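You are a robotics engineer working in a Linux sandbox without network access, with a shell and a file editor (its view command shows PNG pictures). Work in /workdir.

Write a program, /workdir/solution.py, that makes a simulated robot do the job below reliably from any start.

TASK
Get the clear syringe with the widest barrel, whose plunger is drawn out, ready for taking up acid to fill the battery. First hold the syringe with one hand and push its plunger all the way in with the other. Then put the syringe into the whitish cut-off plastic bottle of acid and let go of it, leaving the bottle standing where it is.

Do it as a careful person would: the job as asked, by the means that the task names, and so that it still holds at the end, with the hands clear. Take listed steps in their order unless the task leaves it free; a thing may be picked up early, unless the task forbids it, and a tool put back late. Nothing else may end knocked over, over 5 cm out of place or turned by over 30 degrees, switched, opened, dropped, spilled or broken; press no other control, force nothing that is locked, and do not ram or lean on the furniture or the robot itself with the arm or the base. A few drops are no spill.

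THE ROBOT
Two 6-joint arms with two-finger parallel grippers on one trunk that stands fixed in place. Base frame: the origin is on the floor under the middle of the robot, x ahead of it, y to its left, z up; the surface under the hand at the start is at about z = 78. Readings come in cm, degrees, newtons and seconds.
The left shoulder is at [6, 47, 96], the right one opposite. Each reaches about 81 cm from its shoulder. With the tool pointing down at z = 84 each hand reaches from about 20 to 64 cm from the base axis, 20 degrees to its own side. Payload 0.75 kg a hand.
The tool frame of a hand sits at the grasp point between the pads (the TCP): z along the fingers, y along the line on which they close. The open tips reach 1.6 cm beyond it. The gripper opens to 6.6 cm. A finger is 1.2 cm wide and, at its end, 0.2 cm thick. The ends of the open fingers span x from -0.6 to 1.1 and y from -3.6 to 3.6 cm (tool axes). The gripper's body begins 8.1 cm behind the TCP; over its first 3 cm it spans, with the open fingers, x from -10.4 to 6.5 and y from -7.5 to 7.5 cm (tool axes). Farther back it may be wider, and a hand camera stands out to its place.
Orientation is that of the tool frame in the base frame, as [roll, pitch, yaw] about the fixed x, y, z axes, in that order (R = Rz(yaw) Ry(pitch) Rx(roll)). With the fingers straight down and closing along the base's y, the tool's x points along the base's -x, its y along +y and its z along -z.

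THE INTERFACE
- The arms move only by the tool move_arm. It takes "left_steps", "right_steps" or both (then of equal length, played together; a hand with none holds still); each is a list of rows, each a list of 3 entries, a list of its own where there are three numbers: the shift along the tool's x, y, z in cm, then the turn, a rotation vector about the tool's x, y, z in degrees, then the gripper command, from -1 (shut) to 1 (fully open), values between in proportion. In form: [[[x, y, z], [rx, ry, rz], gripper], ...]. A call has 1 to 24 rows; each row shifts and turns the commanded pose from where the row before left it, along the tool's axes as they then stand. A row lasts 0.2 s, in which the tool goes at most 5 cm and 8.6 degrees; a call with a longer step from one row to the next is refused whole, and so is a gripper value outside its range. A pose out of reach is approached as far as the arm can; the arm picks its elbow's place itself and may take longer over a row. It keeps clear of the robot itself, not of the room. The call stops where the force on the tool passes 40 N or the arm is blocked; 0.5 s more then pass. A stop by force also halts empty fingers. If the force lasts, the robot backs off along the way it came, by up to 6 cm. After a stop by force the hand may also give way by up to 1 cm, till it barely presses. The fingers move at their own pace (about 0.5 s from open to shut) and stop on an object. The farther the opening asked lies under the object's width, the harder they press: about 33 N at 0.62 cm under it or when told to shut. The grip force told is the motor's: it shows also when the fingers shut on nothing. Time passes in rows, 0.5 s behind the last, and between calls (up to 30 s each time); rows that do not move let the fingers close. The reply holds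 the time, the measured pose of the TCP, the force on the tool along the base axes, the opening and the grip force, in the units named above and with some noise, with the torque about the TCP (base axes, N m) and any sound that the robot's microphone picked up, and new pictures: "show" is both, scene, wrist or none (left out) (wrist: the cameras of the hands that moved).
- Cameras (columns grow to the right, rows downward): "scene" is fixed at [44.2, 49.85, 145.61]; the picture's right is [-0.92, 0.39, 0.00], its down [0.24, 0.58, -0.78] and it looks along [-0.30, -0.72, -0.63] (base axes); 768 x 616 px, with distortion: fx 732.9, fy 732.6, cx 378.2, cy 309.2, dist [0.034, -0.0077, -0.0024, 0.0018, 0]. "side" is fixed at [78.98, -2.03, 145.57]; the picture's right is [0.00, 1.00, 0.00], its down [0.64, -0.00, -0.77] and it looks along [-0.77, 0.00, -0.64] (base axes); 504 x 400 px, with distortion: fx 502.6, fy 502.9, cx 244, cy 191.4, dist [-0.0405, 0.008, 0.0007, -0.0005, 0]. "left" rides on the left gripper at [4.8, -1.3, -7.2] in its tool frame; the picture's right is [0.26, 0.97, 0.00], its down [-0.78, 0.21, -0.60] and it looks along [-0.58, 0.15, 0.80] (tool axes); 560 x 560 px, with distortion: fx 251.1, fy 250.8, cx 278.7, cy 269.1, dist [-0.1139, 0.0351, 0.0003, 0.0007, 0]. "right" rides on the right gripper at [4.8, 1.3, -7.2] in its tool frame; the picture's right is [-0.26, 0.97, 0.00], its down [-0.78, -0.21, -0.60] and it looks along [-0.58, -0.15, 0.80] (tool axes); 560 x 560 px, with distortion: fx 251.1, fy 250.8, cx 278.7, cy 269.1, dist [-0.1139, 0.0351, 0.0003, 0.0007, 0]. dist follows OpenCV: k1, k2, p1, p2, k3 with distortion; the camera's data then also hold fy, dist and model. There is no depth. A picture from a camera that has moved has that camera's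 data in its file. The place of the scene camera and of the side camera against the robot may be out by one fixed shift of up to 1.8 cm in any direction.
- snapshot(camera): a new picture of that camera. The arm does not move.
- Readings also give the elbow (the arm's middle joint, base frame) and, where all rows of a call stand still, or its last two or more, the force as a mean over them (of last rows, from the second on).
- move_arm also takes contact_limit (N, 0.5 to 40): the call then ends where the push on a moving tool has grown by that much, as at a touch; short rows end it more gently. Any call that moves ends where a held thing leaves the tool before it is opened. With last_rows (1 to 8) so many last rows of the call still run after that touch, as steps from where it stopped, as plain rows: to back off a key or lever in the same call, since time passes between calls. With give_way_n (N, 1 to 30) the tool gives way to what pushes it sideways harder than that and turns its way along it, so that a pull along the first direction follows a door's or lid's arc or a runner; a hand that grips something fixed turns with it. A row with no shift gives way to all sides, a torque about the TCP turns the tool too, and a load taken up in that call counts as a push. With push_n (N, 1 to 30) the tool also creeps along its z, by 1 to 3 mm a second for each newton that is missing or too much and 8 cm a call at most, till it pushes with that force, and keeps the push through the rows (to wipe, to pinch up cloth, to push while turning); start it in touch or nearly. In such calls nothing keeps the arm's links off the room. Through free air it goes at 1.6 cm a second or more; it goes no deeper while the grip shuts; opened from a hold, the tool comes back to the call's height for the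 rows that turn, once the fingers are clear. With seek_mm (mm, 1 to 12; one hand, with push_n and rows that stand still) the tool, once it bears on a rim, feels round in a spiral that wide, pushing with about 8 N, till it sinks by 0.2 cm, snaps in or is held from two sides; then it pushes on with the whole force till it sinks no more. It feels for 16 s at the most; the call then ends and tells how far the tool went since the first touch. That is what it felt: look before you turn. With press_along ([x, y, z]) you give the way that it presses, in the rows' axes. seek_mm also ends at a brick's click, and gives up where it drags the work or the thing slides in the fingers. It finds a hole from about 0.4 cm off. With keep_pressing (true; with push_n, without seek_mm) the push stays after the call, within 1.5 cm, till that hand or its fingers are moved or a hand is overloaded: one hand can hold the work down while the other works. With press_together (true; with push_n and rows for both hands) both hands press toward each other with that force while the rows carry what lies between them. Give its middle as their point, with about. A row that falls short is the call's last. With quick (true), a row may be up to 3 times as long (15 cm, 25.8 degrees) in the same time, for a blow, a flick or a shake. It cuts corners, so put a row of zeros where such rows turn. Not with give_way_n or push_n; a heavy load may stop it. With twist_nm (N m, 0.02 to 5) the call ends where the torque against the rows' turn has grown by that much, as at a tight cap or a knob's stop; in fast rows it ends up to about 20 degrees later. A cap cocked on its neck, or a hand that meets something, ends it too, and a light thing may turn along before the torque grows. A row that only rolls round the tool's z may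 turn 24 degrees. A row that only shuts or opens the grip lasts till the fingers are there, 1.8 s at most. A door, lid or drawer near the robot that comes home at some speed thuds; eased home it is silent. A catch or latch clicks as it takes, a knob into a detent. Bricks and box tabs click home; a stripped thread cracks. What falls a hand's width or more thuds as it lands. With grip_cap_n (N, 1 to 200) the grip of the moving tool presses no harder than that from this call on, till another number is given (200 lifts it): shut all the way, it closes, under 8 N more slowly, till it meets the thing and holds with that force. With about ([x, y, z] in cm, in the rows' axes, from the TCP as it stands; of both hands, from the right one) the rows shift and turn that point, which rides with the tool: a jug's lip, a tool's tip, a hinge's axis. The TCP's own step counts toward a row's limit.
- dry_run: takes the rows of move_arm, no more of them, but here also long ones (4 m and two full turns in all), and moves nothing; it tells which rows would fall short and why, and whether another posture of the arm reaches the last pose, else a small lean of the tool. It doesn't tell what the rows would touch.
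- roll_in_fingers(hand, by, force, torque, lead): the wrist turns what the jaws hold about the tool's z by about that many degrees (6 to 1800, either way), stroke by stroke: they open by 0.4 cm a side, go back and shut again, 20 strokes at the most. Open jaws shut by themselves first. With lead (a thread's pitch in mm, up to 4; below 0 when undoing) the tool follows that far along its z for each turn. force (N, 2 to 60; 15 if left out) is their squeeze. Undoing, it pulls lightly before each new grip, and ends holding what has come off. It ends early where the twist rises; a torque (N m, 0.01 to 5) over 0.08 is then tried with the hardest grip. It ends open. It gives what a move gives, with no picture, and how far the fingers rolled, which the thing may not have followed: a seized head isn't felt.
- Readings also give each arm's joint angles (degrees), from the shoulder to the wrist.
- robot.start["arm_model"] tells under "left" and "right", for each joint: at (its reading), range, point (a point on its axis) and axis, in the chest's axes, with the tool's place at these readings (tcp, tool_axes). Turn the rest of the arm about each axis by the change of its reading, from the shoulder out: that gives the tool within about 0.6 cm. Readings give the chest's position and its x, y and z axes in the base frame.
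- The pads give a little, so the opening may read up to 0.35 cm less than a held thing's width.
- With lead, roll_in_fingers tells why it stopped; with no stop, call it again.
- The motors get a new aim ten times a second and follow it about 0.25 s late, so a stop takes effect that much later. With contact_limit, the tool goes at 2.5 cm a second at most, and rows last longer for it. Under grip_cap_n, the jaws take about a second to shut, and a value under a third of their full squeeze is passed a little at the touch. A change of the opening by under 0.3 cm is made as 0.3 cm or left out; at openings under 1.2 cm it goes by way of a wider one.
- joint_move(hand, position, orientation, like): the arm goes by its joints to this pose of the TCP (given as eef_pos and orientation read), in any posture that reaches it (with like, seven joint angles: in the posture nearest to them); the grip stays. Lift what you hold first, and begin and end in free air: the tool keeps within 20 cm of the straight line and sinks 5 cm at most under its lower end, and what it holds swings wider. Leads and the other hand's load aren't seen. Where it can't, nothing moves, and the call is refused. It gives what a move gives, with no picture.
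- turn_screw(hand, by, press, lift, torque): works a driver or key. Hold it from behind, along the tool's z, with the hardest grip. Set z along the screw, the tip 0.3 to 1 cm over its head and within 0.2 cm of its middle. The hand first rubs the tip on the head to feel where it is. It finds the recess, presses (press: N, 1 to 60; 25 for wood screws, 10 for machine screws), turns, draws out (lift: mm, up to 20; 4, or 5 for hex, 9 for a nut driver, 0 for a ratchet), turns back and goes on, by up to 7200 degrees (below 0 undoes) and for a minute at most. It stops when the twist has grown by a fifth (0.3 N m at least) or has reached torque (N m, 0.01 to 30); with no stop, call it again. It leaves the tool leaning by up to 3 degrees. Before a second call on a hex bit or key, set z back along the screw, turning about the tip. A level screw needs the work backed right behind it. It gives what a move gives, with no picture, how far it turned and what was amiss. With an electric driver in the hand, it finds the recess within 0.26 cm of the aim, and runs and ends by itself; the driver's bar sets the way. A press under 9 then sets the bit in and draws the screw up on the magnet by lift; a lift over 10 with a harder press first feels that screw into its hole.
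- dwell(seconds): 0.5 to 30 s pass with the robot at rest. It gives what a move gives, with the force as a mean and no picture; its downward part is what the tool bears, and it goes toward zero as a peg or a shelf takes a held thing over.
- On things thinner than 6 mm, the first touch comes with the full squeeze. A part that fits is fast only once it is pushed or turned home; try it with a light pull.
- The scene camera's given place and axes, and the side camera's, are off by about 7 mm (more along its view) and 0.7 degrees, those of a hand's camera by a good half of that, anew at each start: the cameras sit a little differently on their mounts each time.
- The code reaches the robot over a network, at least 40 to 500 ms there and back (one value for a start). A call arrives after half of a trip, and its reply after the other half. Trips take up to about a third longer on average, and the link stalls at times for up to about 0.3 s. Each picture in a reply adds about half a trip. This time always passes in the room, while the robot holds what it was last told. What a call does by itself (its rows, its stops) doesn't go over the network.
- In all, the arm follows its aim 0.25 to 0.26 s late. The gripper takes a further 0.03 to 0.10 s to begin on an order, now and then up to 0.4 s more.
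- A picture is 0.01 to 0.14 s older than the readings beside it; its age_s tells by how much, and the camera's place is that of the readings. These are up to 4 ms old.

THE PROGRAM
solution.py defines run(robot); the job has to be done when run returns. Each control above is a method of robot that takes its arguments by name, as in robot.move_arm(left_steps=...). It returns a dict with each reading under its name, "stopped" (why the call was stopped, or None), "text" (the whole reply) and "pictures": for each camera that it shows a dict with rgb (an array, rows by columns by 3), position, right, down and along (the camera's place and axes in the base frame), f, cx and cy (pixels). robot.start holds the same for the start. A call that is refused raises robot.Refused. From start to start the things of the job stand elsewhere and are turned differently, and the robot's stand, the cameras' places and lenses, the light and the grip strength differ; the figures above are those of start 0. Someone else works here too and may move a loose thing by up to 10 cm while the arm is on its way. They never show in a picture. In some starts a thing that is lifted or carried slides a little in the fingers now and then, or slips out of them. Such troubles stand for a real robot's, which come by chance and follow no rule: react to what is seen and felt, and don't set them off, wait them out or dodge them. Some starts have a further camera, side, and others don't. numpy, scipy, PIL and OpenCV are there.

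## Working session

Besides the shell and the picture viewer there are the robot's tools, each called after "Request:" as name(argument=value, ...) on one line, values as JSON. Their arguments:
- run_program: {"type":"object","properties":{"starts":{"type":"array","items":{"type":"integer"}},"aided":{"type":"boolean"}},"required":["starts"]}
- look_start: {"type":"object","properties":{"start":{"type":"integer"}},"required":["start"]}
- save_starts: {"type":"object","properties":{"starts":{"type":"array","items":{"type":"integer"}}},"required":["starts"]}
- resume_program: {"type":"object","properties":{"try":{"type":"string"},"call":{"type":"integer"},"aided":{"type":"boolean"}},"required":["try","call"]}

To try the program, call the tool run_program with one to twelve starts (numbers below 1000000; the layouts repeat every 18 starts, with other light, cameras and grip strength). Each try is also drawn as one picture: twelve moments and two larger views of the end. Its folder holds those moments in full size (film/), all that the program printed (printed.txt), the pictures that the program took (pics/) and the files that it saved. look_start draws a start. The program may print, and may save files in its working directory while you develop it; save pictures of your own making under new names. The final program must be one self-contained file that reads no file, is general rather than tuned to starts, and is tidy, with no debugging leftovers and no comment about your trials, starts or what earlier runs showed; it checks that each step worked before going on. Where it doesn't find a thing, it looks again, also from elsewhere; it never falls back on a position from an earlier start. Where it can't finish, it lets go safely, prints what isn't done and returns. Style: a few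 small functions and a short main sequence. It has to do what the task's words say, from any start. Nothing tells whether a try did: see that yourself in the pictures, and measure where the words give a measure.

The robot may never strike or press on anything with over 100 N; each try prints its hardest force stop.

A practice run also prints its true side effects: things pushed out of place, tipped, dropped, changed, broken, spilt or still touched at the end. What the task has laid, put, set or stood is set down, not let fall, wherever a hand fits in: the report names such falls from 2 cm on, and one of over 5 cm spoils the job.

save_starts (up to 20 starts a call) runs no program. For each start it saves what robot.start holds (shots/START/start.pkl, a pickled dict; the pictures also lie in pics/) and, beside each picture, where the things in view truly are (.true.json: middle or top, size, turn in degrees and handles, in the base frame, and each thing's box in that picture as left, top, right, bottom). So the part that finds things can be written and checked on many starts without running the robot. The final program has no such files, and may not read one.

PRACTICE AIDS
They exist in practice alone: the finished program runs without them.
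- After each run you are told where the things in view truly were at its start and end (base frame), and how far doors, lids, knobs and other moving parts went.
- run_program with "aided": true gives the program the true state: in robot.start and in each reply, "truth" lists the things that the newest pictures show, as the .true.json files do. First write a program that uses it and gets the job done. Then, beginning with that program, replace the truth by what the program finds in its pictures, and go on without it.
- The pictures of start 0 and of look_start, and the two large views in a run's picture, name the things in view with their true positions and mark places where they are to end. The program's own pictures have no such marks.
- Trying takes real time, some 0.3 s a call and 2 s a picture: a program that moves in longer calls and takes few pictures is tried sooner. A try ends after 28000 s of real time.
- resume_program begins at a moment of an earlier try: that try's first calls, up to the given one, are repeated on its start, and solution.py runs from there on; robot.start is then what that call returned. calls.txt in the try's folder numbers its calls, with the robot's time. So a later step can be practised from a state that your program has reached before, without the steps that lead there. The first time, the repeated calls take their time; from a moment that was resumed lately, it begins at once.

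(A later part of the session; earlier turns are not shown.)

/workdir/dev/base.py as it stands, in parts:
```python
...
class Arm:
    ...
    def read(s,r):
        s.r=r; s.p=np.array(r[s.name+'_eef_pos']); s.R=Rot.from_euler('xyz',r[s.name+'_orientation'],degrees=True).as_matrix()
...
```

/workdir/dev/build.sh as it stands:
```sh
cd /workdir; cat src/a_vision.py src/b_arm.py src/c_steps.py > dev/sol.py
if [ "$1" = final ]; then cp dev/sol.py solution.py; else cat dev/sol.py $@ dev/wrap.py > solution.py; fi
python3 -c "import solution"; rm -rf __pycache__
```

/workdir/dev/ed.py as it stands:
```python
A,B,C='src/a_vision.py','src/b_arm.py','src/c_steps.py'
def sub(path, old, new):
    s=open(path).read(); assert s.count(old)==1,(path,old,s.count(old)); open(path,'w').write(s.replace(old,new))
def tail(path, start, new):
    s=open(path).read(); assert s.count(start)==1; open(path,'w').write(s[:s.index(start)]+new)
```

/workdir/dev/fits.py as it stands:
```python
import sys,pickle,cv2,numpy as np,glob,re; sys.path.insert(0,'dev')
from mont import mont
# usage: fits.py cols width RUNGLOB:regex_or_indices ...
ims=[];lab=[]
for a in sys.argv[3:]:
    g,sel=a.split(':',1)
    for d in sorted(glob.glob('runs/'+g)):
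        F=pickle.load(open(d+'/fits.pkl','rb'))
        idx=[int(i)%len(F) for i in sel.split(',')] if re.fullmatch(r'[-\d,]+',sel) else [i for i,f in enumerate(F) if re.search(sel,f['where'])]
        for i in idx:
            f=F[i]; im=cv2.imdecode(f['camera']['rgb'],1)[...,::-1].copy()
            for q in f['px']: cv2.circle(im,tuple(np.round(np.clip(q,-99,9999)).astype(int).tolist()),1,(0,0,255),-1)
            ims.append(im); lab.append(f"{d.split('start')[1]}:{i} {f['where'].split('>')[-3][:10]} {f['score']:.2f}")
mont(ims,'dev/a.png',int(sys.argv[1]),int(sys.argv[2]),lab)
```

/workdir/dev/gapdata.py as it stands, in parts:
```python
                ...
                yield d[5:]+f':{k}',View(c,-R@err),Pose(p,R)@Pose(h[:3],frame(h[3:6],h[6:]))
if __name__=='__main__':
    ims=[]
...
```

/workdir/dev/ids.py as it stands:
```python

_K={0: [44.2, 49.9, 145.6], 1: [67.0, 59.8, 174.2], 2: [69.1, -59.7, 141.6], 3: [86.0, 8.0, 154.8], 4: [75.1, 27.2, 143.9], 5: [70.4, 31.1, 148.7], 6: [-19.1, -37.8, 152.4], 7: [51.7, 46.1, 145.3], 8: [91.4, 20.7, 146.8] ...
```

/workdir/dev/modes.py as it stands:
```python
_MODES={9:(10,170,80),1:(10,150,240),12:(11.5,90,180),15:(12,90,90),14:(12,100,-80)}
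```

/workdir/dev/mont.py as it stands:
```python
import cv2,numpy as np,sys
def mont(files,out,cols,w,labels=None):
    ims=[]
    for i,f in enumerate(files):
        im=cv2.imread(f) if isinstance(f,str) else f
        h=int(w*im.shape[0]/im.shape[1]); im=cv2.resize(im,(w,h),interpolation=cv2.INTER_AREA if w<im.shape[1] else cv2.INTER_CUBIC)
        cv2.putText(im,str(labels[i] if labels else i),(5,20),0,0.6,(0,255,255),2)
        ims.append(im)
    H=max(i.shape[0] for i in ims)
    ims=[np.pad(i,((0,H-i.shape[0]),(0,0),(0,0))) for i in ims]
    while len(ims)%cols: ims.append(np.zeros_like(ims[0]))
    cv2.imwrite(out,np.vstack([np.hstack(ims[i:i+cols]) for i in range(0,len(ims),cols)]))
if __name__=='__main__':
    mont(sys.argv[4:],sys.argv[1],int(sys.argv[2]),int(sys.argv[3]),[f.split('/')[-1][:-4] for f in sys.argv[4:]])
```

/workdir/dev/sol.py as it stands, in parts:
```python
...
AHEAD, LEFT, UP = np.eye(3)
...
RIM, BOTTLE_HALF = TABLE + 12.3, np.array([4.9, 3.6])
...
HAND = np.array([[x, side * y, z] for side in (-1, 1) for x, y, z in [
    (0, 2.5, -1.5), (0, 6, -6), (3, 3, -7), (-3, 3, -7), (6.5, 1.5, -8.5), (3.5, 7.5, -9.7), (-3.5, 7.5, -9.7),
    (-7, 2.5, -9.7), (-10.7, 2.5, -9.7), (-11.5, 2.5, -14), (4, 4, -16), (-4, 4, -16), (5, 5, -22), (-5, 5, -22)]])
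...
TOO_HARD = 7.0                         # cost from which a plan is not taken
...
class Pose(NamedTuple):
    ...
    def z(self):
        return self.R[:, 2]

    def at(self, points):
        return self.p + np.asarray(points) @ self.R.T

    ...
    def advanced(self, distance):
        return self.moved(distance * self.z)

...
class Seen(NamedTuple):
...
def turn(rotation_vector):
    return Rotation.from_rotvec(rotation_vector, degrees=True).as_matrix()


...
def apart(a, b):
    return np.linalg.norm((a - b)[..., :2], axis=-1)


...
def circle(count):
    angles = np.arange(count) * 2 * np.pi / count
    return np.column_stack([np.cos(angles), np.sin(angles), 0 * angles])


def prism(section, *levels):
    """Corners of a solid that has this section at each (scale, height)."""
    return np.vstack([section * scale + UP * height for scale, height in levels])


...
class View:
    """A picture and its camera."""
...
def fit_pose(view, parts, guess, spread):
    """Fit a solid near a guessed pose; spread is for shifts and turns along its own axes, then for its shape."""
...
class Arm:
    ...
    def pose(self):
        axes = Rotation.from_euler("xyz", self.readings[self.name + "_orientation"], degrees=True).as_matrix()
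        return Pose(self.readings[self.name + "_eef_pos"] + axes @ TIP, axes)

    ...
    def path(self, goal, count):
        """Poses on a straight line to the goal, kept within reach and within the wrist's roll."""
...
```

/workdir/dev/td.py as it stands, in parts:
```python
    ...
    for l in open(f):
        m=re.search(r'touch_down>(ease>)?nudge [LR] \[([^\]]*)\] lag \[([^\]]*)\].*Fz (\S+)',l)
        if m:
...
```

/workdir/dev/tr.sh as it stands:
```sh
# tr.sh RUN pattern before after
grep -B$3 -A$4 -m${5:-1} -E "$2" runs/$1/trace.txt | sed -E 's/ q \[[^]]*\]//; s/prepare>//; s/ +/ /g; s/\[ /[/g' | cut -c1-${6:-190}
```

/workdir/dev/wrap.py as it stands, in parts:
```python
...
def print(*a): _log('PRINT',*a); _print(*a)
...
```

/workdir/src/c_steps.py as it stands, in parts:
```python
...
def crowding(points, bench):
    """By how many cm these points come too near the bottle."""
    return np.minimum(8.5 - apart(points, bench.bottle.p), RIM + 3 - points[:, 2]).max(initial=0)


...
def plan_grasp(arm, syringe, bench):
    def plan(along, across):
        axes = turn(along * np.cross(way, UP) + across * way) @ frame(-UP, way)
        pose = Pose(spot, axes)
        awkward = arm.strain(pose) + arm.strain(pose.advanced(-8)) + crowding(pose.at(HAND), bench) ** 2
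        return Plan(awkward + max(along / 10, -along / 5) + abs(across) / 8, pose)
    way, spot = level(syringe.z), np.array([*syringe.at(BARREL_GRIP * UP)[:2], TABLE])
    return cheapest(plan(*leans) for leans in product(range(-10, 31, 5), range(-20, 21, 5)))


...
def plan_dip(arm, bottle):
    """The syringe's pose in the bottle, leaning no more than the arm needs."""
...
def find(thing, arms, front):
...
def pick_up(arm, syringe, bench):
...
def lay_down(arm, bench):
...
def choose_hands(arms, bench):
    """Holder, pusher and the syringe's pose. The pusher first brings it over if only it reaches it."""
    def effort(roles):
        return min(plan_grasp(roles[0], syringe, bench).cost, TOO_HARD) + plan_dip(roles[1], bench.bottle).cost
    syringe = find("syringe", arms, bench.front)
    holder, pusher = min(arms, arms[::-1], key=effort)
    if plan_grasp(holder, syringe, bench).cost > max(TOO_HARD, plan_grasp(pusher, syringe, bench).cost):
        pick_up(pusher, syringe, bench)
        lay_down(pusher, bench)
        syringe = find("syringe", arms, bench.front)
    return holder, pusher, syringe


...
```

```bash
cd /workdir && python3 - <<'EOF'
import sys; sys.path.insert(0,'dev')
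from ed import *
sub(C,"product(range(-10, 31, 5), range(-20, 21, 5)))","product(range(-25, 31, 5), range(-20, 21, 5)))")
sub(C,"crowding(pose.at(HAND), bench) ** 2\n","crowding(pose.at(HAND), bench) ** 3\n")
sub(C,"max(along / 10, -along / 5)","max(along / 10, -along / 2)")
sub(C,'''    """Holder, pusher and the syringe's pose. The pusher first brings it over if only it reaches it."""
    def effort(roles):
        return min(plan_grasp(roles[0], syringe, bench).cost, TOO_HARD) + plan_dip(roles[1], bench.bottle).cost
    syringe = find("syringe", arms, bench.front)
    holder, pusher = min(arms, arms[::-1], key=effort)
    if plan_grasp(holder, syringe, bench).cost > max(TOO_HARD, plan_grasp(pusher, syringe, bench).cost):
        pick_up(pusher, syringe, bench)
        lay_down(pusher, bench)
''','''    """Holder, pusher and the syringe's pose. A syringe that lies badly for the holder is first laid elsewhere."""
    def effort(roles):
        return min(costs[roles[0]], TOO_HARD) + plan_dip(roles[1], bench.bottle).cost
    syringe = find("syringe", arms, bench.front)
    costs = {arm: plan_grasp(arm, syringe, bench).cost for arm in arms}
    holder, pusher = min(arms, arms[::-1], key=effort)
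    if costs[holder] > TOO_HARD:
        fetcher = min(arms, key=costs.get)
        pick_up(fetcher, syringe, bench)
        lay_down(fetcher, bench)
''')
EOF
sh dev/build.sh; python3 dev/t9.py | cut -c1-60; python3 dev/t20.py
echo "_MODES={9:(10,170,80),15:(12,90,90),7:(9.5,90,0),0:(11,120,100)}" > dev/modes.py; sh dev/build.sh dev/ids.py dev/modes.py dev/hook.py
```

```text
0 grasp 0.0/1.0 [ 0.  0. -1.] dip 0.0/4.0 front 21.0 [33. -5
1 grasp 0.1/1.3 [ 0.  0. -1.] dip 0.0/16.2 front 19.0 [ 31. 
2 grasp 2.0/0.0 [ 0.17  0.02 -0.98] dip 0.0/47.6 front 20.0 
3 grasp 0.0/21.9 [ 0.  0. -1.] dip 2.0/15.2 front 39.0 [43. 
4 grasp 0.5/3.5 [ 0.03 -0.08 -1.  ] dip 0.0/2.8 front 23.5 [
5 grasp 0.7/7.2 [ 0.02 -0.09 -1.  ] dip 0.0/23.2 front 24.0 
6 grasp 1.1/2.6 [ 0.09 -0.02 -1.  ] dip 0.0/7.7 front 20.0 [
7 grasp 0.0/2.9 [ 0.  0. -1.] dip 0.0/20.5 front 25.0 [ 37. 
8 grasp 0.0/27.4 [ 0.  0. -1.] dip 3.8/0.2 front 19.5 [ 31.5
9 grasp 0.0/2.1 [ 0.  0. -1.] dip 0.0/11.0 front 19.0 [ 31. 
10 grasp 3.1/2.4 [ 0.36 -0.23 -0.9 ] dip 0.0/40.7 front 24.5
11 grasp 2.9/1.3 [ 0.24 -0.24 -0.94] dip 0.0/23.3 front 19.5
12 grasp 0.0/0.0 [ 0.  0. -1.] dip 0.0/13.4 front 19.0 [ 31.
13 grasp 1.7/2.8 [ 0.17  0.01 -0.98] dip 0.0/21.2 front 23.5
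14 grasp 0.0/17.8 [ 0.  0. -1.] dip 0.0/22.0 front 19.5 [ 31
15 grasp 0.0/4.7 [ 0.  0. -1.] dip 0.0/16.4 front 34.5 [ 42.
16 grasp 2.6/27.1 [-0.03 -0.26 -0.97] dip 3.0/28.1 front 44.
17 grasp 0.0/2.5 [ 0.  0. -1.] dip 0.0/4.6 front 19.5 [31.5 
0 21.0 0.0 | 1 19.0 0.0 | 2 20.0 0.0 | 3 39.0 0.0 | 4 23.5 0.0 | 5 24.0 0.0 | 6 20.0 0.7 | 7 25.0 0.0 | 8 19.5 0.0 | 9 19.0 0.0 | 10 24.5 0.0 | 11 19.5 0.0 | 12 19.0 0.0 | 13 23.5 0.0 | 14 19.5 0.0 | 15 34.5 0.0 | 16 44.5 0.0 | 17 19.5 0.0 | 
 363 refused 0.0027548209366391185 hard 0.0743801652892562
[[ 6.    7.07 46.03  3.14]
 [11.    6.54 65.84  3.92]]
```

Request:
run_program(starts=[9,15,7,0], aided=true)

```text
start 9: the program ran to its end; ended at 285 s after 196 calls; force stops 0; side effects: none; picture: runs/021_start9/film.png
truly, at the start (base frame, cm): wide syringe middle [37.0, 2.8, 78.7], turned -130.0 degrees; wide syringe plunger middle [41.4, 8.0, 78.9], slid to 3.5 (shut 0.0, open 4.2); cut-off plastic bottle middle [39.3, -16.5, 84.3], turned 104.0 degrees; blue and yellow business card middle [51.8, 10.2, 78.0], turned 1.0 degrees; white business card middle [51.8, 15.8, 78.0], turned 1.0 degrees
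truly, at the end (base frame, cm): wide syringe middle [38.7, -16.0, 85.4], turned 120.0 degrees; wide syringe plunger middle [40.0, -18.3, 87.4], slid to -0.0 (shut 0.0, open 4.2); cut-off plastic bottle middle [39.3, -16.5, 84.3], turned 104.0 degrees; black meter lead middle [50.1, -47.2, 78.3]; red probe lead middle [50.3, -53.0, 78.2]; voltmeter dial middle [60.2, -46.0, 81.5], turned to 0.0 degrees (shut 0.0, open 55.0); red test probe middle [58.9, -37.3, 78.8], turned -8.0 degrees; voltmeter clip jaw middle [57.1, -33.0, 78.5], turned to -0.0 degrees (shut 0.0, open 27.0); voltmeter clip middle [57.2, -32.0, 78.5], turned 5.0 degrees
truly, parts that move: wide syringe plunger slides from 0 (shut) to 42 (open) mm: 35 at the start, -0 to 35 on the way, -0 at the end; voltmeter dial turns from 0 (shut) to 55 (open) degrees: 0 at the start, 0 to 0 on the way, 0 at the end; voltmeter clip jaw turns from 0 (shut) to 27 (open) degrees: -0 at the start, -0 to -0 on the way, -0 at the end; tweezers arm turns from 0 (shut) to 5 (open) degrees: -0 at the start, -0 to -0 on the way, -0 at the end
hook 9 (10, 170, 80)
Trouble: test.
Done: the plunger is in and the syringe is in the bottle.

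start 15: the program ran to its end; ended at 326 s after 218 calls; force stops 0; side effects: none; picture: runs/021_start15/film.png
truly, at the start (base frame, cm): wide syringe middle [40.2, 8.2, 78.7], turned -44.0 degrees; wide syringe plunger middle [35.4, 12.9, 78.9], slid to 3.5 (shut 0.0, open 4.2); cut-off plastic bottle middle [42.3, -18.0, 84.3], turned -127.0 degrees
truly, at the end (base frame, cm): wide syringe middle [42.1, -18.7, 85.3], turned -123.0 degrees; wide syringe plunger middle [43.6, -16.5, 87.3], slid to -0.0 (shut 0.0, open 4.2); cut-off plastic bottle middle [42.3, -18.0, 84.3], turned -127.0 degrees
truly, parts that move: wide syringe plunger slides from 0 (shut) to 42 (open) mm: 35 at the start, -0 to 35 on the way, -0 at the end; voltmeter clip jaw turns from 0 (shut) to 27 (open) degrees: -0 at the start, -0 to -0 on the way, -0 at the end; voltmeter dial turns from 0 (shut) to 55 (open) degrees: 0 at the start, 0 to 0 on the way, 0 at the end; tweezers arm turns from 0 (shut) to 5 (open) degrees: -0 at the start, -0 to -0 on the way, -0 at the end
hook 15 (12, 90, 90)
Trouble: test.
Trouble: the bottle is not to be seen where it should be.
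Done: the plunger is in and the syringe is in the bottle.

start 7: the program ran to its end; ended at 474 s after 283 calls; force stops 0; side effects: none; picture: runs/021_start7/film.png
truly, at the start (base frame, cm): wide syringe middle [41.2, 3.3, 78.7], turned -82.0 degrees; wide syringe plunger middle [40.3, 10.0, 78.9], slid to 3.5 (shut 0.0, open 4.2); cut-off plastic bottle middle [42.9, -19.7, 84.3], turned -85.0 degrees; blue and yellow business card middle [56.9, 15.1, 78.0], turned 0.0 degrees; white business card middle [56.8, 20.7, 78.0], turned 0.0 degrees
truly, at the end (base frame, cm): wide syringe middle [42.7, -20.4, 85.3], turned -102.0 degrees; wide syringe plunger middle [43.3, -17.8, 87.3], slid to -0.0 (shut 0.0, open 4.2); cut-off plastic bottle middle [42.9, -19.7, 84.3], turned -85.0 degrees; black meter lead middle [55.1, -42.2, 78.3]; red probe lead middle [55.3, -48.0, 78.2]
truly, parts that move: wide syringe plunger slides from 0 (shut) to 42 (open) mm: 35 at the start, -0 to 35 on the way, -0 at the end; tweezers arm turns from 0 (shut) to 5 (open) degrees: -0 at the start, -0 to -0 on the way, -0 at the end; voltmeter clip jaw turns from 0 (shut) to 27 (open) degrees: -0 at the start, -0 to -0 on the way, -0 at the end; voltmeter dial turns from 0 (shut) to 55 (open) degrees: 0 at the start, 0 to 0 on the way, 0 at the end; fan switch turns from -12 (shut) to 12 (open) degrees: -12 at the start, -12 to -12 on the way, -12 at the end
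hook 7 (9.5, 90, 0)
Trouble: test.
Trouble: the left arm did not follow.
Done: the plunger is in and the syringe is in the bottle.

start 0: the program ran to its end; ended at 326 s after 194 calls; force stops 0; side effects: none; picture: runs/021_start0/film.png
truly, at the start (base frame, cm): wide syringe middle [24.6, 6.8, 78.7], turned -156.0 degrees; wide syringe plunger middle [30.8, 9.6, 78.9], slid to 3.5 (shut 0.0, open 4.2); cut-off plastic bottle middle [38.3, -12.6, 84.3], turned -27.0 degrees; blue and yellow business card middle [51.8, 10.2, 78.0], turned 1.0 degrees; white business card middle [51.8, 15.8, 78.0], turned 1.0 degrees; tarnished steel ruler middle [56.8, -15.0, 78.1], turned -91.0 degrees
truly, at the end (base frame, cm): wide syringe middle [38.2, -13.2, 84.9], turned -94.0 degrees; wide syringe plunger middle [38.4, -11.2, 87.5], slid to -0.0 (shut 0.0, open 4.2); cut-off plastic bottle middle [38.3, -12.6, 84.3], turned -27.0 degrees; black meter lead middle [50.1, -47.2, 78.3]; red probe lead middle [50.3, -53.0, 78.2]; voltmeter dial middle [60.2, -46.0, 81.5], turned to 0.0 degrees (shut 0.0, open 55.0); red test probe middle [58.9, -37.3, 78.8], turned -8.0 degrees; voltmeter clip jaw middle [57.1, -33.0, 78.5], turned to -0.0 degrees (shut 0.0, open 27.0); voltmeter clip middle [57.2, -32.0, 78.5], turned 5.0 degrees
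truly, parts that move: wide syringe plunger slides from 0 (shut) to 42 (open) mm: 35 at the start, -0 to 35 on the way, -0 at the end; voltmeter dial turns from 0 (shut) to 55 (open) degrees: 0 at the start, 0 to 0 on the way, 0 at the end; voltmeter clip jaw turns from 0 (shut) to 27 (open) degrees: -0 at the start, -0 to -0 on the way, -0 at the end; tweezers arm turns from 0 (shut) to 5 (open) degrees: -0 at the start, -0 to -0 on the way, -0 at the end
hook 0 (11, 120, 100)
Trouble: test.
Done: the plunger is in and the syringe is in the bottle.
```

```bash
cd /workdir && sh dev/tr.sh 021_start7 "did not follow" 7 5 1 175 | sed -e 's/\(left\|right\) joints.*//'; echo; sh dev/tr.sh 021_start15 "bottle is not to be seen" 6 1 1 175 | sed -e 's/\(left\|right\) joints.*//'; cat dev/stats.py; python3 dev/stats.py '0[12][15689]*'; python3 dev/fits.py 3 400 '021_start15:look_at_bottle' '015_start116:put_into_bottle'
```

```text
168 t283.4 take_over>ease>nudge R [37.84 -9.34 95.62] lag [-0.13 0.07 -0.53] z [-0.04 -0.02 -1. ] Fz 6.1 w 4.0 
169 t284.8 take_over>ease>nudge R [37.75 -9.62 94.51] lag [-0.04 -0.01 -0.66] z [-0.04 -0.03 -1. ] Fz 5.8 w 4.0 
170 t285.8 take_over>ease>nudge R [37.59 -9.74 94.14] lag [-0.05 -0.13 -0.56] z [-0.05 -0.03 -1. ] Fz 5.6 w 4.0 
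171 t287.4 take_over>grip R [37.54 -9.7 94.02] lag [-0.1 -0.09 -0.68] z [-0.05 -0.03 -1. ] Fz 8.5 w 1.47 
172 t289.0 take_over>grip L [36.86 -10.35 90.96] lag [-0.18 0.28 -2.35] z [-0. -0.99 -0.12] Fz -2.1 w 3.98 (r moved [-0.05 -0.03 -0.07]) 
173 t291.7 take_over>withdraw L [36.78 -2.31 89.53] lag [-0.1 0.09 -2.36] z [-0. -0.99 -0.15] Fz -10.7 w 3.98 
174 t293.7 take_over>park>travel L [36.98 -2.48 100.37] lag [0.11 -0.07 -5.93] z [-0.02 -0.98 -0.2 ] Fz -23.2 w 3.98 (r moved [0.05 0.08 0.33]) 
PRINT Trouble: the left arm did not follow.
175 t294.8 back_off>anchor L [37.03 -2.5 100.15] lag [0.05 -0.02 -0.23] z [-0.02 -0.98 -0.21] Fz 4.9 w 3.98 
176 t296.2 back_off>grip L [37.04 -2.47 100.05] lag [0.06 0.01 -0.32] z [-0.02 -0.98 -0.21] Fz 5.6 w 3.98 
177 t297.2 back_off>anchor R [37.58 -9.7 94.05] lag [-0.07 -0.09 -0.65] z [-0.05 -0.03 -1. ] Fz 4.9 w 1.47 
178 t300.1 back_off>withdraw R [37.93 -9.41 103.24] lag [-0.16 0. -0.79] z [-0.05 -0.03 -1. ] Fz -12.1 w 1.47 
179 t301.5 survey>park>travel L [37.09 -2.62 103.32] lag [0.11 -0.15 -2.98] z [-0.03 -0.97 -0.24] Fz -8.3 w 3.98 (r moved [0.02 0.02 0.07]) 

181 t277.5 put_into_bottle>ease>nudge R [41.32 -19.48 97.93] lag [0.08 0.07 -0.93] z [0.05 0.02 -1. ] Fz 4.9 w 1.47 
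182 t278.8 put_into_bottle>ease>nudge R [41.19 -19.45 97.05] lag [-0.01 -0.03 -0.81] z [0.04 0.03 -1. ] Fz 4.6 w 1.47 
183 t280.0 put_into_bottle>ease>nudge R [41.25 -19.27 96.52] lag [-0.03 0.02 -0.55] z [0.05 0.04 -1. ] Fz 5.6 w 1.47 
184 t280.9 put_into_bottle>ease>nudge R [41.26 -19.22 96.37] lag [-0.05 0.08 -0.44] z [0.05 0.04 -1. ] Fz 5.6 w 1.47 
185 t281.9 put_into_bottle>view R [41.23 -19.27 96.26] lag [-0.08 0.03 -0.55] z [0.05 0.04 -1. ] Fz 5.3 w 1.47 
186 pic right SYR [40.8, -18.7, 92.5] ax [0.05, 0.03, 1.0] now -0.0 BOT [42.3, -18.0, 84.3] -127.0
PRINT Trouble: the bottle is not to be seen where it should be.
187 t283.3 back_off>anchor L [28.2 41.84 109.36] lag [0.22 -0.17 -0.64] z [-0.02 0. -1. ] Fz 5.7 w 3.98 
import sys,pickle,glob,collections,numpy as np,re
D=collections.defaultdict(list)
for d in sorted(sum((glob.glob('runs/'+p) for p in sys.argv[1:]),[])):
    c=collections.Counter()
    for f in pickle.load(open(d+'/fits.pkl','rb')):
        w=f['where']
        if 'empty' in w or 'before' in w: continue
        w='>'.join(dict.fromkeys(x for x in w.split('>') if x not in('prepare','fit','fit_syringe','')));c[w]+=1
        if c[w]<=2: D[w,c[w]].append((round(float(f['score']),2),d.split('start')[1]))
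for k,v in D.items(): v.sort(); print(k[0][-52:].ljust(52),k[1],len(v),'med',v[len(v)//2][0],' '.join(f'{a}@{b}' for a,b in v[:4]),'max',v[-1][0])
survey>calibrate>fit_fingers                         1 46 med 0.75 0.64@108 0.69@109 0.69@4044 0.69@64 max 0.8
survey>calibrate>fit_fingers                         2 46 med 0.77 0.71@70 0.71@72 0.73@124 0.73@16 max 0.82
survey>find>search_bottle>fit_bottle                 1 46 med 0.78 0.28@116 0.5@62 0.57@72 0.61@4044 max 0.84
survey>find>search_bottle>fit_bottle                 2 46 med 0.78 0.18@7 0.18@7 0.54@8 0.54@8 max 0.84
choose_hands>find>search_syringe                     1 12 med 0.81 0.74@3039 0.78@57 0.78@70 0.81@4044 max 0.85
choose_hands>find>search_syringe                     2 12 med 0.81 0.79@57 0.8@58 0.8@69 0.8@70 max 0.83
pick_up>search_syringe                               1 12 med 0.8 0.62@62 0.75@3039 0.76@64 0.77@69 max 0.84
pick_up                                              1 12 med 0.8 0.64@62 0.67@3039 0.72@4044 0.75@69 max 0.83
pick_up>search_syringe                               2 2 med 0.79 0.76@3039 0.79@59 max 0.79
pick_up                                              2 2 med 0.79 0.66@3039 0.79@59 max 0.79
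pick_up>check_held                                   1 46 med 0.58 0.37@4044 0.41@8 0.42@8 0.45@108 max 0.74
push_plunger>line_up                                 1 44 med 0.82 0.68@122 0.71@62 0.72@3039 0.73@110 max 0.86
push_plunger>line_up                                 2 44 med 0.83 0.73@123 0.74@114 0.75@9 0.76@3039 max 0.86
take_over>line_up                                    1 43 med 0.81 0.57@124 0.66@70 0.69@122 0.73@69 max 0.85
take_over>line_up                                    2 43 med 0.77 0.68@9 0.69@58 0.7@8 0.71@3039 max 0.85
put_into_bottle>look_at_bottle>fit_bottle            1 39 med 0.67 0.41@116 0.45@62 0.46@8 0.5@117 max 0.8
put_into_bottle>check_held                           1 39 med 0.71 0.59@0 0.61@108 0.61@124 0.66@1 max 0.78
put_into_bottle>fit_bottle                           1 39 med 0.68 0.36@116 0.41@8 0.43@62 0.5@15 max 0.77
put_into_bottle>fit_bottle                           2 39 med 0.6 0.31@116 0.38@62 0.39@15 0.39@8 max 0.68
put_into_bottle>in_bottle>look_at_bottle>fit_bottle  1 39 med 0.74 0.41@116 0.46@8 0.48@62 0.64@0 max 0.83
put_into_bottle>in_bottle                            1 39 med 0.73 0.56@3039 0.6@71 0.65@124 0.66@58 max 0.8
free_hands>lay_down>check_held                       1 6 med 0.64 0.45@59 0.58@16 0.6@3 0.64@3 max 0.74
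pick_up>check_held                                   2 12 med 0.61 0.47@9 0.55@9 0.57@7 0.57@9 max 0.78
choose_hands>find>search_syringe>fit_lying           1 34 med 0.82 0.77@122 0.79@10 0.79@120 0.79@124 max 0.85
choose_hands>find>search_syringe>fit_lying           2 34 med 0.81 0.56@7 0.57@7 0.58@12 0.74@16 max 0.83
pick_up>hover>fit_lying                              1 34 med 0.82 0.68@122 0.77@16 0.78@123 0.78@3 max 0.84
pick_up>hover>search_syringe>fit_lying               1 34 med 0.82 0.67@122 0.78@123 0.78@16 0.78@3 max 0.84
pick_up>hover                                        1 34 med 0.72 0.65@117 0.65@121 0.67@109 0.67@115 max 0.83
push_plunger>plunger_gap                             1 32 med 0.05 -0.1@114 -0.05@108 -0.05@117 -0.05@120 max 0.4
pick_up>hover>fit_lying                              2 11 med 0.81 0.76@16 0.79@3 0.8@8 0.81@0 max 0.85
pick_up>hover>search_syringe>fit_lying               2 11 med 0.82 0.76@16 0.79@3 0.8@8 0.81@0 max 0.84
pick_up>hover                                        2 11 med 0.79 0.68@16 0.73@1 0.73@9 0.74@9 max 0.83
push_plunger>plunger_gap                             2 4 med 0.0 -0.1@7 0.0@3 0.0@8 0.3@16 max 0.3
pb2>put_into_bottle>look_at_bottle>fit_bottle        1 3 med 0.63 0.58@8 0.63@3 0.65@16 max 0.65
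pb2>put_into_bottle>check_held                       1 3 med 0.66 0.59@8 0.66@16 0.69@3 max 0.69
pb2>put_into_bottle>fit_bottle                       1 3 med 0.61 0.53@8 0.61@16 0.64@3 max 0.64
pb2>put_into_bottle>fit_bottle                       2 3 med 0.58 0.49@8 0.58@16 0.62@3 max 0.62
>put_into_bottle>in_bottle>look_at_bottle>fit_bottle 1 3 med 0.7 0.63@8 0.7@16 0.72@3 max 0.72
pb2>put_into_bottle>in_bottle                        1 3 med 0.71 0.67@16 0.71@3 0.77@8 max 0.77
choose_hands>pick_up>hover>fit_lying                 1 10 med 0.8 0.77@3 0.79@0 0.79@1 0.79@12 max 0.84
choose_hands>pick_up>hover>search_syringe>fit_lying  1 10 med 0.8 0.77@3 0.78@12 0.79@0 0.79@1 max 0.84
choose_hands>pick_up>hover>fit_lying                 2 5 med 0.8 0.76@3 0.79@12 0.8@1 0.81@9 max 0.83
choose_hands>pick_up>hover>search_syringe>fit_lying  2 5 med 0.8 0.76@3 0.79@12 0.8@1 0.81@9 max 0.82
pr2>lay_down>check_held                              1 9 med 0.6 0.53@12 0.53@9 0.54@9 0.6@0 max 0.65
choose_hands>pick_up>hover                           1 8 med 0.71 0.57@9 0.6@7 0.61@7 0.64@9 max 0.82
choose_hands>pick_up>check_held                      1 8 med 0.6 0.46@0 0.53@9 0.56@9 0.57@9 max 0.78
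choose_hands>lay_down>check_held                     1 8 med 0.61 0.47@0 0.51@9 0.55@9 0.58@9 max 0.72
choose_hands>pick_up>hover                           2 3 med 0.82 0.64@9 0.82@1 0.83@9 max 0.83
put_into_bottle>look_at_bottle>fit_bottle            2 1 med 0.72 0.72@15 max 0.72
put_into_bottle>check_held                           2 1 med 0.76 0.76@15 max 0.76
```

View /workdir/dev/a.png

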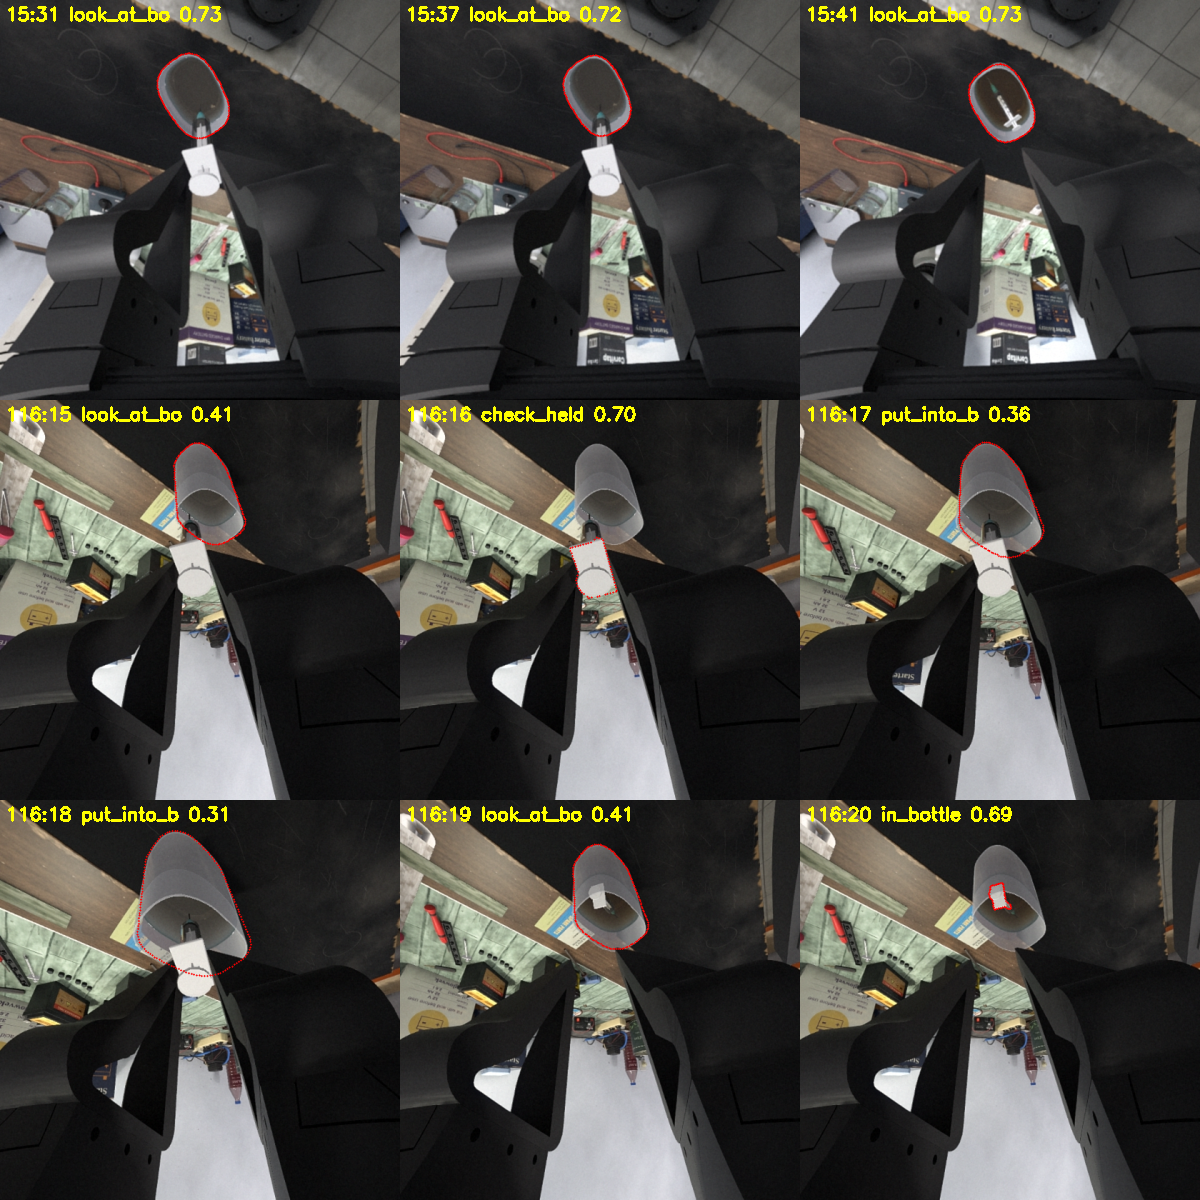

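```bash
cd /workdir && for d in runs/01[156]_*; do grep -m1 "take_over>park>travel" $d/trace.txt | sed -e 's/left joints.*//' -e "s/^.*travel/${d#runs/}/" -e 's/ w .* q \[[^]]*\]//' | cut -c1-170; done; grep -B3 -m1 "PRINT" runs/012_start1/trace.txt | cut -c1-150; python3 dev/fits.py 3 400 '021_start15:33,34,39,40' '012_start1:look_at_bottle'
```

```text
011_start3039 L [ 42.58  -2.44 104.45] lag [-0.07 -0.11 -1.85] z [-0.01 -1.   -0.04] Fz -8.8 
011_start4044 L [ 31.58  -7.96 104.43] lag [-0.15 -0.09 -1.87] z [-0.01 -1.   -0.01] Fz -9.9 
011_start57 L [ 42.62   2.56 104.5 ] lag [-0.   -0.07 -1.8 ] z [ 0.27 -0.96 -0.1 ] Fz -9.9 
011_start58 L [ 35.98   2.62 105.11] lag [-0.23 -0.   -1.19] z [ 0.   -1.   -0.03] Fz -8.3 
011_start59 L [ 35.56  -8.11 104.57] lag [-0.12 -0.07 -1.73] z [-0.   -1.    0.02] Fz -8.9 
011_start62 L [ 30.   -12.74 103.49] lag [ 0.03 -0.09 -2.81] z [-0.   -0.99 -0.11] Fz -8.8 
011_start64 L [ 35.33  -8.13 104.72] lag [ 0.14 -0.16 -1.58] z [ 0.01 -0.95  0.32] Fz -8.5 
011_start65 L [ 31.35  -2.25 104.  ] lag [ 0.17 -0.   -2.3 ] z [-0.   -1.   -0.06] Fz -9.4 
011_start69 L [ 42.    -2.42 104.27] lag [-0.2  -0.14 -2.03] z [ 0.01 -0.99 -0.15] Fz -7.3 
011_start70 L [ 47.16   2.56 104.07] lag [-0.15 -0.08 -2.23] z [ 0.3  -0.92 -0.25] Fz -9.0 
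011_start71 L [ 30.37   2.23 103.45] lag [-0.11 -0.   -2.85] z [-0.01 -0.99 -0.12] Fz -18.4 (r moved [-0.01  0.1   0.03]) 
011_start72 L [ 31.     2.33 105.03] lag [-0.06 -0.13 -1.27] z [-0.01 -1.   -0.06] Fz -9.5 
015_start108 L [ 31.56   2.71 105.01] lag [-0.04  0.02 -1.29] z [ 0.01 -0.98 -0.21] Fz -9.1  
015_start109 L [ 30.99  -7.8  104.05] lag [-0.03 -0.17 -2.25] z [ 0.   -1.    0.04] Fz -10.7  
015_start110 L [ 30.99 -12.71 104.11] lag [-0.04  0.12 -2.19] z [ 0.   -0.99 -0.13] Fz -7.4  
015_start111 L [ 47.87   2.74 104.06] lag [ 0.16 -0.04 -2.24] z [ 0.05 -0.96 -0.29] Fz -8.3  
015_start112 L [ 38.55   2.49 104.89] lag [-0.01  0.03 -1.41] z [-0.26 -0.96 -0.02] Fz -8.0  
015_start113 L [ 35.83  -7.72 104.34] lag [-0.25 -0.12 -1.96] z [-0.   -1.   -0.08] Fz -8.1  
015_start114 L [ 32.43  -2.86 104.61] lag [ 0.01 -0.05 -1.69] z [-0.   -1.    0.02] Fz -10.5  
015_start115 L [ 35.95  -7.74 104.16] lag [ 0.04 -0.06 -2.14] z [-0.01 -1.   -0.01] Fz -8.0  
015_start116 L [ 32.22 -13.   103.62] lag [ 0.03 -0.17 -2.68] z [-0.01 -0.99 -0.1 ] Fz -8.3  
016_start117 L [ 25.71   2.33 105.08] lag [-0.24 -0.   -1.22] z [ 0. -1. -0.] Fz -10.5  
016_start118 L [ 35.1   -8.04 104.77] lag [ 0.14 -0.14 -1.53] z [ 0.01 -0.95  0.32] Fz -10.2  
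016_start119 L [ 30.65  -2.51 103.86] lag [ 0.1  -0.16 -2.44] z [-0.   -1.   -0.06] Fz -9.3  
016_start120 L [ 31.84  -2.46 104.61] lag [-0.09  0.21 -1.69] z [-0.   -1.   -0.02] Fz -9.7  
016_start121 L [ 32.57  -2.61 104.54] lag [-0.22 -0.03 -1.76] z [-0.01 -1.   -0.07] Fz -9.6  
016_start122 L [ 31.92  -2.76 104.63] lag [-0.02 -0.08 -1.67] z [-0.   -0.99 -0.12] Fz -7.9  
016_start123 L [ 42.69  -2.47 104.41] lag [-0.01 -0.16 -1.89] z [-0.   -0.99 -0.15] Fz -7.1  
016_start124 L [ 48.35   2.64 104.1 ] lag [ 0.14 -0.15 -2.2 ] z [ 0.06 -0.95 -0.3 ] Fz -8.0  
016_start125 L [ 30.63   2.21 102.51] lag [-0.3  -0.03 -3.79] z [-0.01 -0.99 -0.15] Fz -23.2 (r moved [0.07 0.09 0.11])  
start  SYR [38.6, 0.3, 78.7] ax [0.22, 0.97, 0.02] now 3.5 BOT [40.1, -19.1, 84.3] -13.0
PRINT hook 1 bottle
```

View /workdir/dev/a.png

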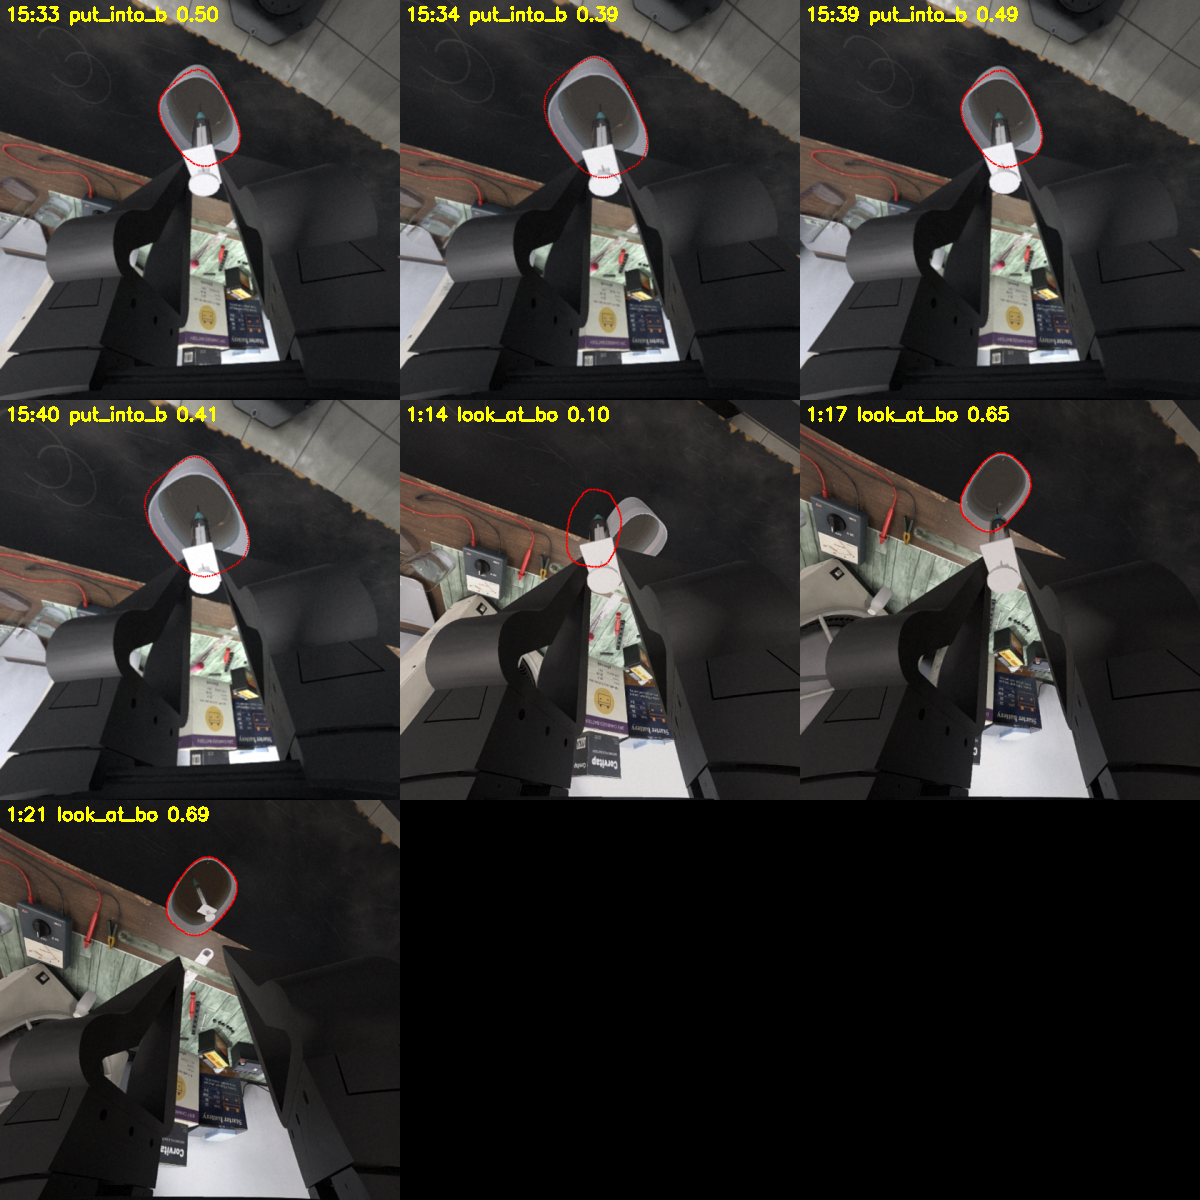

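```bash
cd /workdir && cat > dev/t21.py <<'EOF'
import sys,pickle,glob,re; sys.path.insert(0,'dev')
from sol import *
from multiprocessing import Pool
np.set_printoptions(precision=2, suppress=True, linewidth=200)
v=lambda s: np.array([float(x) for x in s.replace(',',' ').split()])
H=12.3
def fb(view,guess,shifts,tilt,yaw,half=BOTTLE_HALF,top=1):
    section = np.sign(circle(24)) * np.abs(circle(24)) ** 0.7 * [*half, 0]
    body = prism(section, (0.9, -H), (1, 0.8-H), (top, 0))
    return Seen(*fit_pose(view, lambda extra: [body], guess, [*shifts, tilt, tilt, yaw])[:2])
def one(d):
    F=pickle.load(open(d+'/fits.pkl','rb')); L=open(d+'/trace.txt').read().split('\n'); items=[]
    for i,l in enumerate(L):
        m=re.search(r'= clear .*\[fit (\d+)\]',l)
        if m and re.search('put_into_bottle>(look_at_bottle>)?fit_bottle',F[int(m.group(1))]['where']):
            t=re.search(r'SYR \[([^\]]*)\] ax \[([^\]]*)\].*BOT \[([^\]]*)\]',L[i-1])
            if not t: continue
            f=F[int(m.group(1))]; cam=dict(f['camera'],rgb=cv2.imdecode(f['camera']['rgb'],1)); view=View(cam); view.place=f['place']
            tips=v(re.search(r' [LR] \[([^\]]*)\]',L[i-2]).group(1))
            true=v(t.group(3))+6.2*UP-(v(t.group(1))+3.9*v(t.group(2)))
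            items.append((view,tips,true,Pose(*f['pose']),f['score']))
    out=[]
    if len(items)<3: return d,None
    items=items[-3:]; g=items[0][3].advanced(H)
    for k,(view,tips,true,old,sc) in enumerate(items):
        s=fb(view,g,[1,1,.4] if k==0 else [.5,.5,.3],3,5); g=s.pose
        up=turn(np.degrees(np.cross(g.z,UP)))@(g.p-tips)
        out.append([sc,s.score,apart(old.p-tips,true),apart(g.p-tips,true),apart(up,true),np.degrees(np.arccos(g.z[2])),(up-true)[2],RIM-tips[2]-true[2]])
    return d,np.array(out)
if __name__=='__main__':
    R=[(d,o) for d,o in Pool(8).map(one,sorted(glob.glob('runs/01[234789]_*')+glob.glob('runs/02*'))) if o is not None]
    for d,o in R: print(d[5:],o[0,:2],o[1,:2],o[2])
    A=np.array([o for d,o in R]); print(A.mean(0)); print(A.max(0)); print(A.min(0))
EOF
OMP_NUM_THREADS=1 python3 dev/t21.py
```

```text
multiprocessing.pool.RemoteTraceback: 
"""
Traceback (most recent call last):
  File "/workdir/dev/t21.py", line 19, in one
    tips=v(re.search(r' [LR] \[([^\]]*)\]',L[i-2]).group(1))
           ^^^^^^^^^^^^^^^^^^^^^^^^^^^^^^^^^^^^^^^^^^^^^
AttributeError: 'NoneType' object has no attribute 'group'
"""

The above exception was the direct cause of the following exception:

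Traceback (most recent call last):
  File "/workdir/dev/t21.py", line 31, in <module>
    R=[(d,o) for d,o in Pool(8).map(one,sorted(glob.glob('runs/01[234789]_*')+glob.glob('runs/02*'))) if o is not None]
                        ~~~~~~~~~~~^^^^^^^^^^^^^^^^^^^^^^^^^^^^^^^^^^^^^^^^^^^^^^^^^^^^^^^^^^^^^^^^^^
AttributeError: 'NoneType' object has no attribute 'group'
```

```bash
cd /workdir && sed -i "s/01\[234789\]/01[23489]/" dev/t21.py && OMP_NUM_THREADS=1 python3 dev/t21.py
```

```text
012_start1 [0.65 0.65] [0.61 0.67] [ 0.52  0.61  0.4   0.43  0.2   2.6   0.24 -0.08]
012_start12 [0.64 0.66] [0.72 0.72] [ 0.6   0.6   0.31  0.27  0.2   1.71 -0.09 -0.33]
012_start4 [0.7  0.71] [0.65 0.66] [ 0.57  0.63  0.49  0.43  0.47  1.51 -0.18 -0.33]
012_start5 [0.71 0.71] [0.69 0.69] [ 0.6   0.61  0.22  0.2   0.39  3.55  0.06 -0.26]
012_start7 [0.62 0.71] [0.68 0.69] [ 0.53  0.57  0.63  0.54  0.17  4.02  0.06 -0.25]
013_start13 [0.65 0.68] [0.71 0.71] [ 0.64  0.65  0.44  0.42  0.39  1.29  0.08 -0.03]
013_start2 [0.63 0.72] [0.73 0.73] [ 0.67  0.73  0.83  0.78  1.42 10.79 -0.33 -0.64]
013_start7 [0.59 0.71] [0.67 0.7 ] [ 0.56  0.61  0.67  0.55  0.34  4.8  -0.07 -0.53]
013_start9 [0.53 0.68] [0.73 0.74] [0.61 0.62 0.72 0.57 0.09 5.4  0.06 0.07]
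014_start13 [0.66 0.68] [0.71 0.71] [0.64 0.66 0.39 0.43 0.89 5.99 0.37 0.2 ]
014_start3 [0.64 0.65] [0.65 0.66] [ 0.62  0.62  0.22  0.18  0.18  0.94 -0.06 -0.35]
014_start9 [0.51 0.66] [0.53 0.68] [ 0.45  0.65  0.6   0.51  0.27  5.92 -0.62 -0.62]
018_start10 [0.6  0.65] [0.65 0.65] [ 0.63  0.62  0.26  0.23  0.27  3.22 -0.   -0.33]
018_start16 [0.65 0.65] [0.61 0.62] [ 0.58  0.58  0.08  0.16  0.21  0.56  0.08 -0.33]
018_start7 [0.77 0.77] [0.65 0.65] [ 0.56  0.56  0.54  0.52  0.33  1.97  0.16 -0.08]
018_start8 [0.46 0.55] [0.41 0.54] [ 0.39  0.59  0.75  0.28  0.16  2.9  -0.06 -0.66]
018_start9 [0.54 0.62] [0.68 0.7 ] [ 0.6   0.64  0.99  0.89  0.44  6.22 -0.53 -0.68]
019_start1 [0.66 0.66] [0.7 0.7] [ 0.61  0.61  0.5   0.48  0.51  2.27  0.28 -0.2 ]
019_start3 [0.63 0.63] [0.64 0.64] [ 0.62  0.63  0.14  0.26  0.39  1.45  0.13 -0.28]
019_start8 [0.58 0.58] [0.53 0.55] [0.49 0.52 0.39 0.34 0.09 2.52 0.18 0.07]
020_start1 [0.64 0.64] [0.72 0.72] [ 0.61  0.62  0.56  0.56  0.85  4.34  0.31 -0.22]
020_start12 [0.65 0.67] [0.68 0.68] [ 0.6   0.6   0.27  0.25  0.11  1.32  0.03 -0.29]
020_start14 [0.53 0.69] [0.71 0.71] [ 0.66  0.67  0.59  0.52  0.74  6.48 -0.01 -0.2 ]
020_start9 [0.54 0.68] [0.65 0.69] [ 0.56  0.64  0.75  0.7   0.29  5.6  -0.25 -0.17]
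021_start0 [0.57 0.68] [0.63 0.64] [ 0.55  0.59  0.52  0.45  0.24  2.64  0.26 -0.42]
021_start15 [0.72 0.73] [0.49 0.63] [ 0.41  0.62  0.98  0.46  0.13  3.42 -0.04 -0.28]
021_start7 [0.68 0.68] [0.54 0.61] [ 0.48  0.59  0.44  0.39  0.18  3.99  0.08 -0.23]
021_start9 [0.57 0.7 ] [0.72 0.75] [ 0.57  0.63  0.72  0.59  0.04  5.56 -0.3  -0.3 ]
[[ 0.62  0.67  1.07  1.    0.59  2.71  0.15 -0.26]
 [ 0.65  0.67  0.81  0.74  0.43  3.17  0.05 -0.29]
 [ 0.57  0.62  0.51  0.44  0.36  3.68 -0.   -0.28]]
[[ 0.77  0.77  1.86  1.73  1.89  6.75  0.64  0.21]
 [ 0.73  0.75  1.61  1.51  1.22  6.42  0.48  0.21]
 [ 0.67  0.73  0.99  0.89  1.42 10.79  0.37  0.2 ]]
[[ 0.46  0.55  0.11  0.22  0.05  0.12 -0.46 -0.78]
 [ 0.41  0.54  0.04  0.12  0.07  0.49 -0.57 -0.78]
 [ 0.39  0.52  0.08  0.16  0.04  0.56 -0.62 -0.68]]
```

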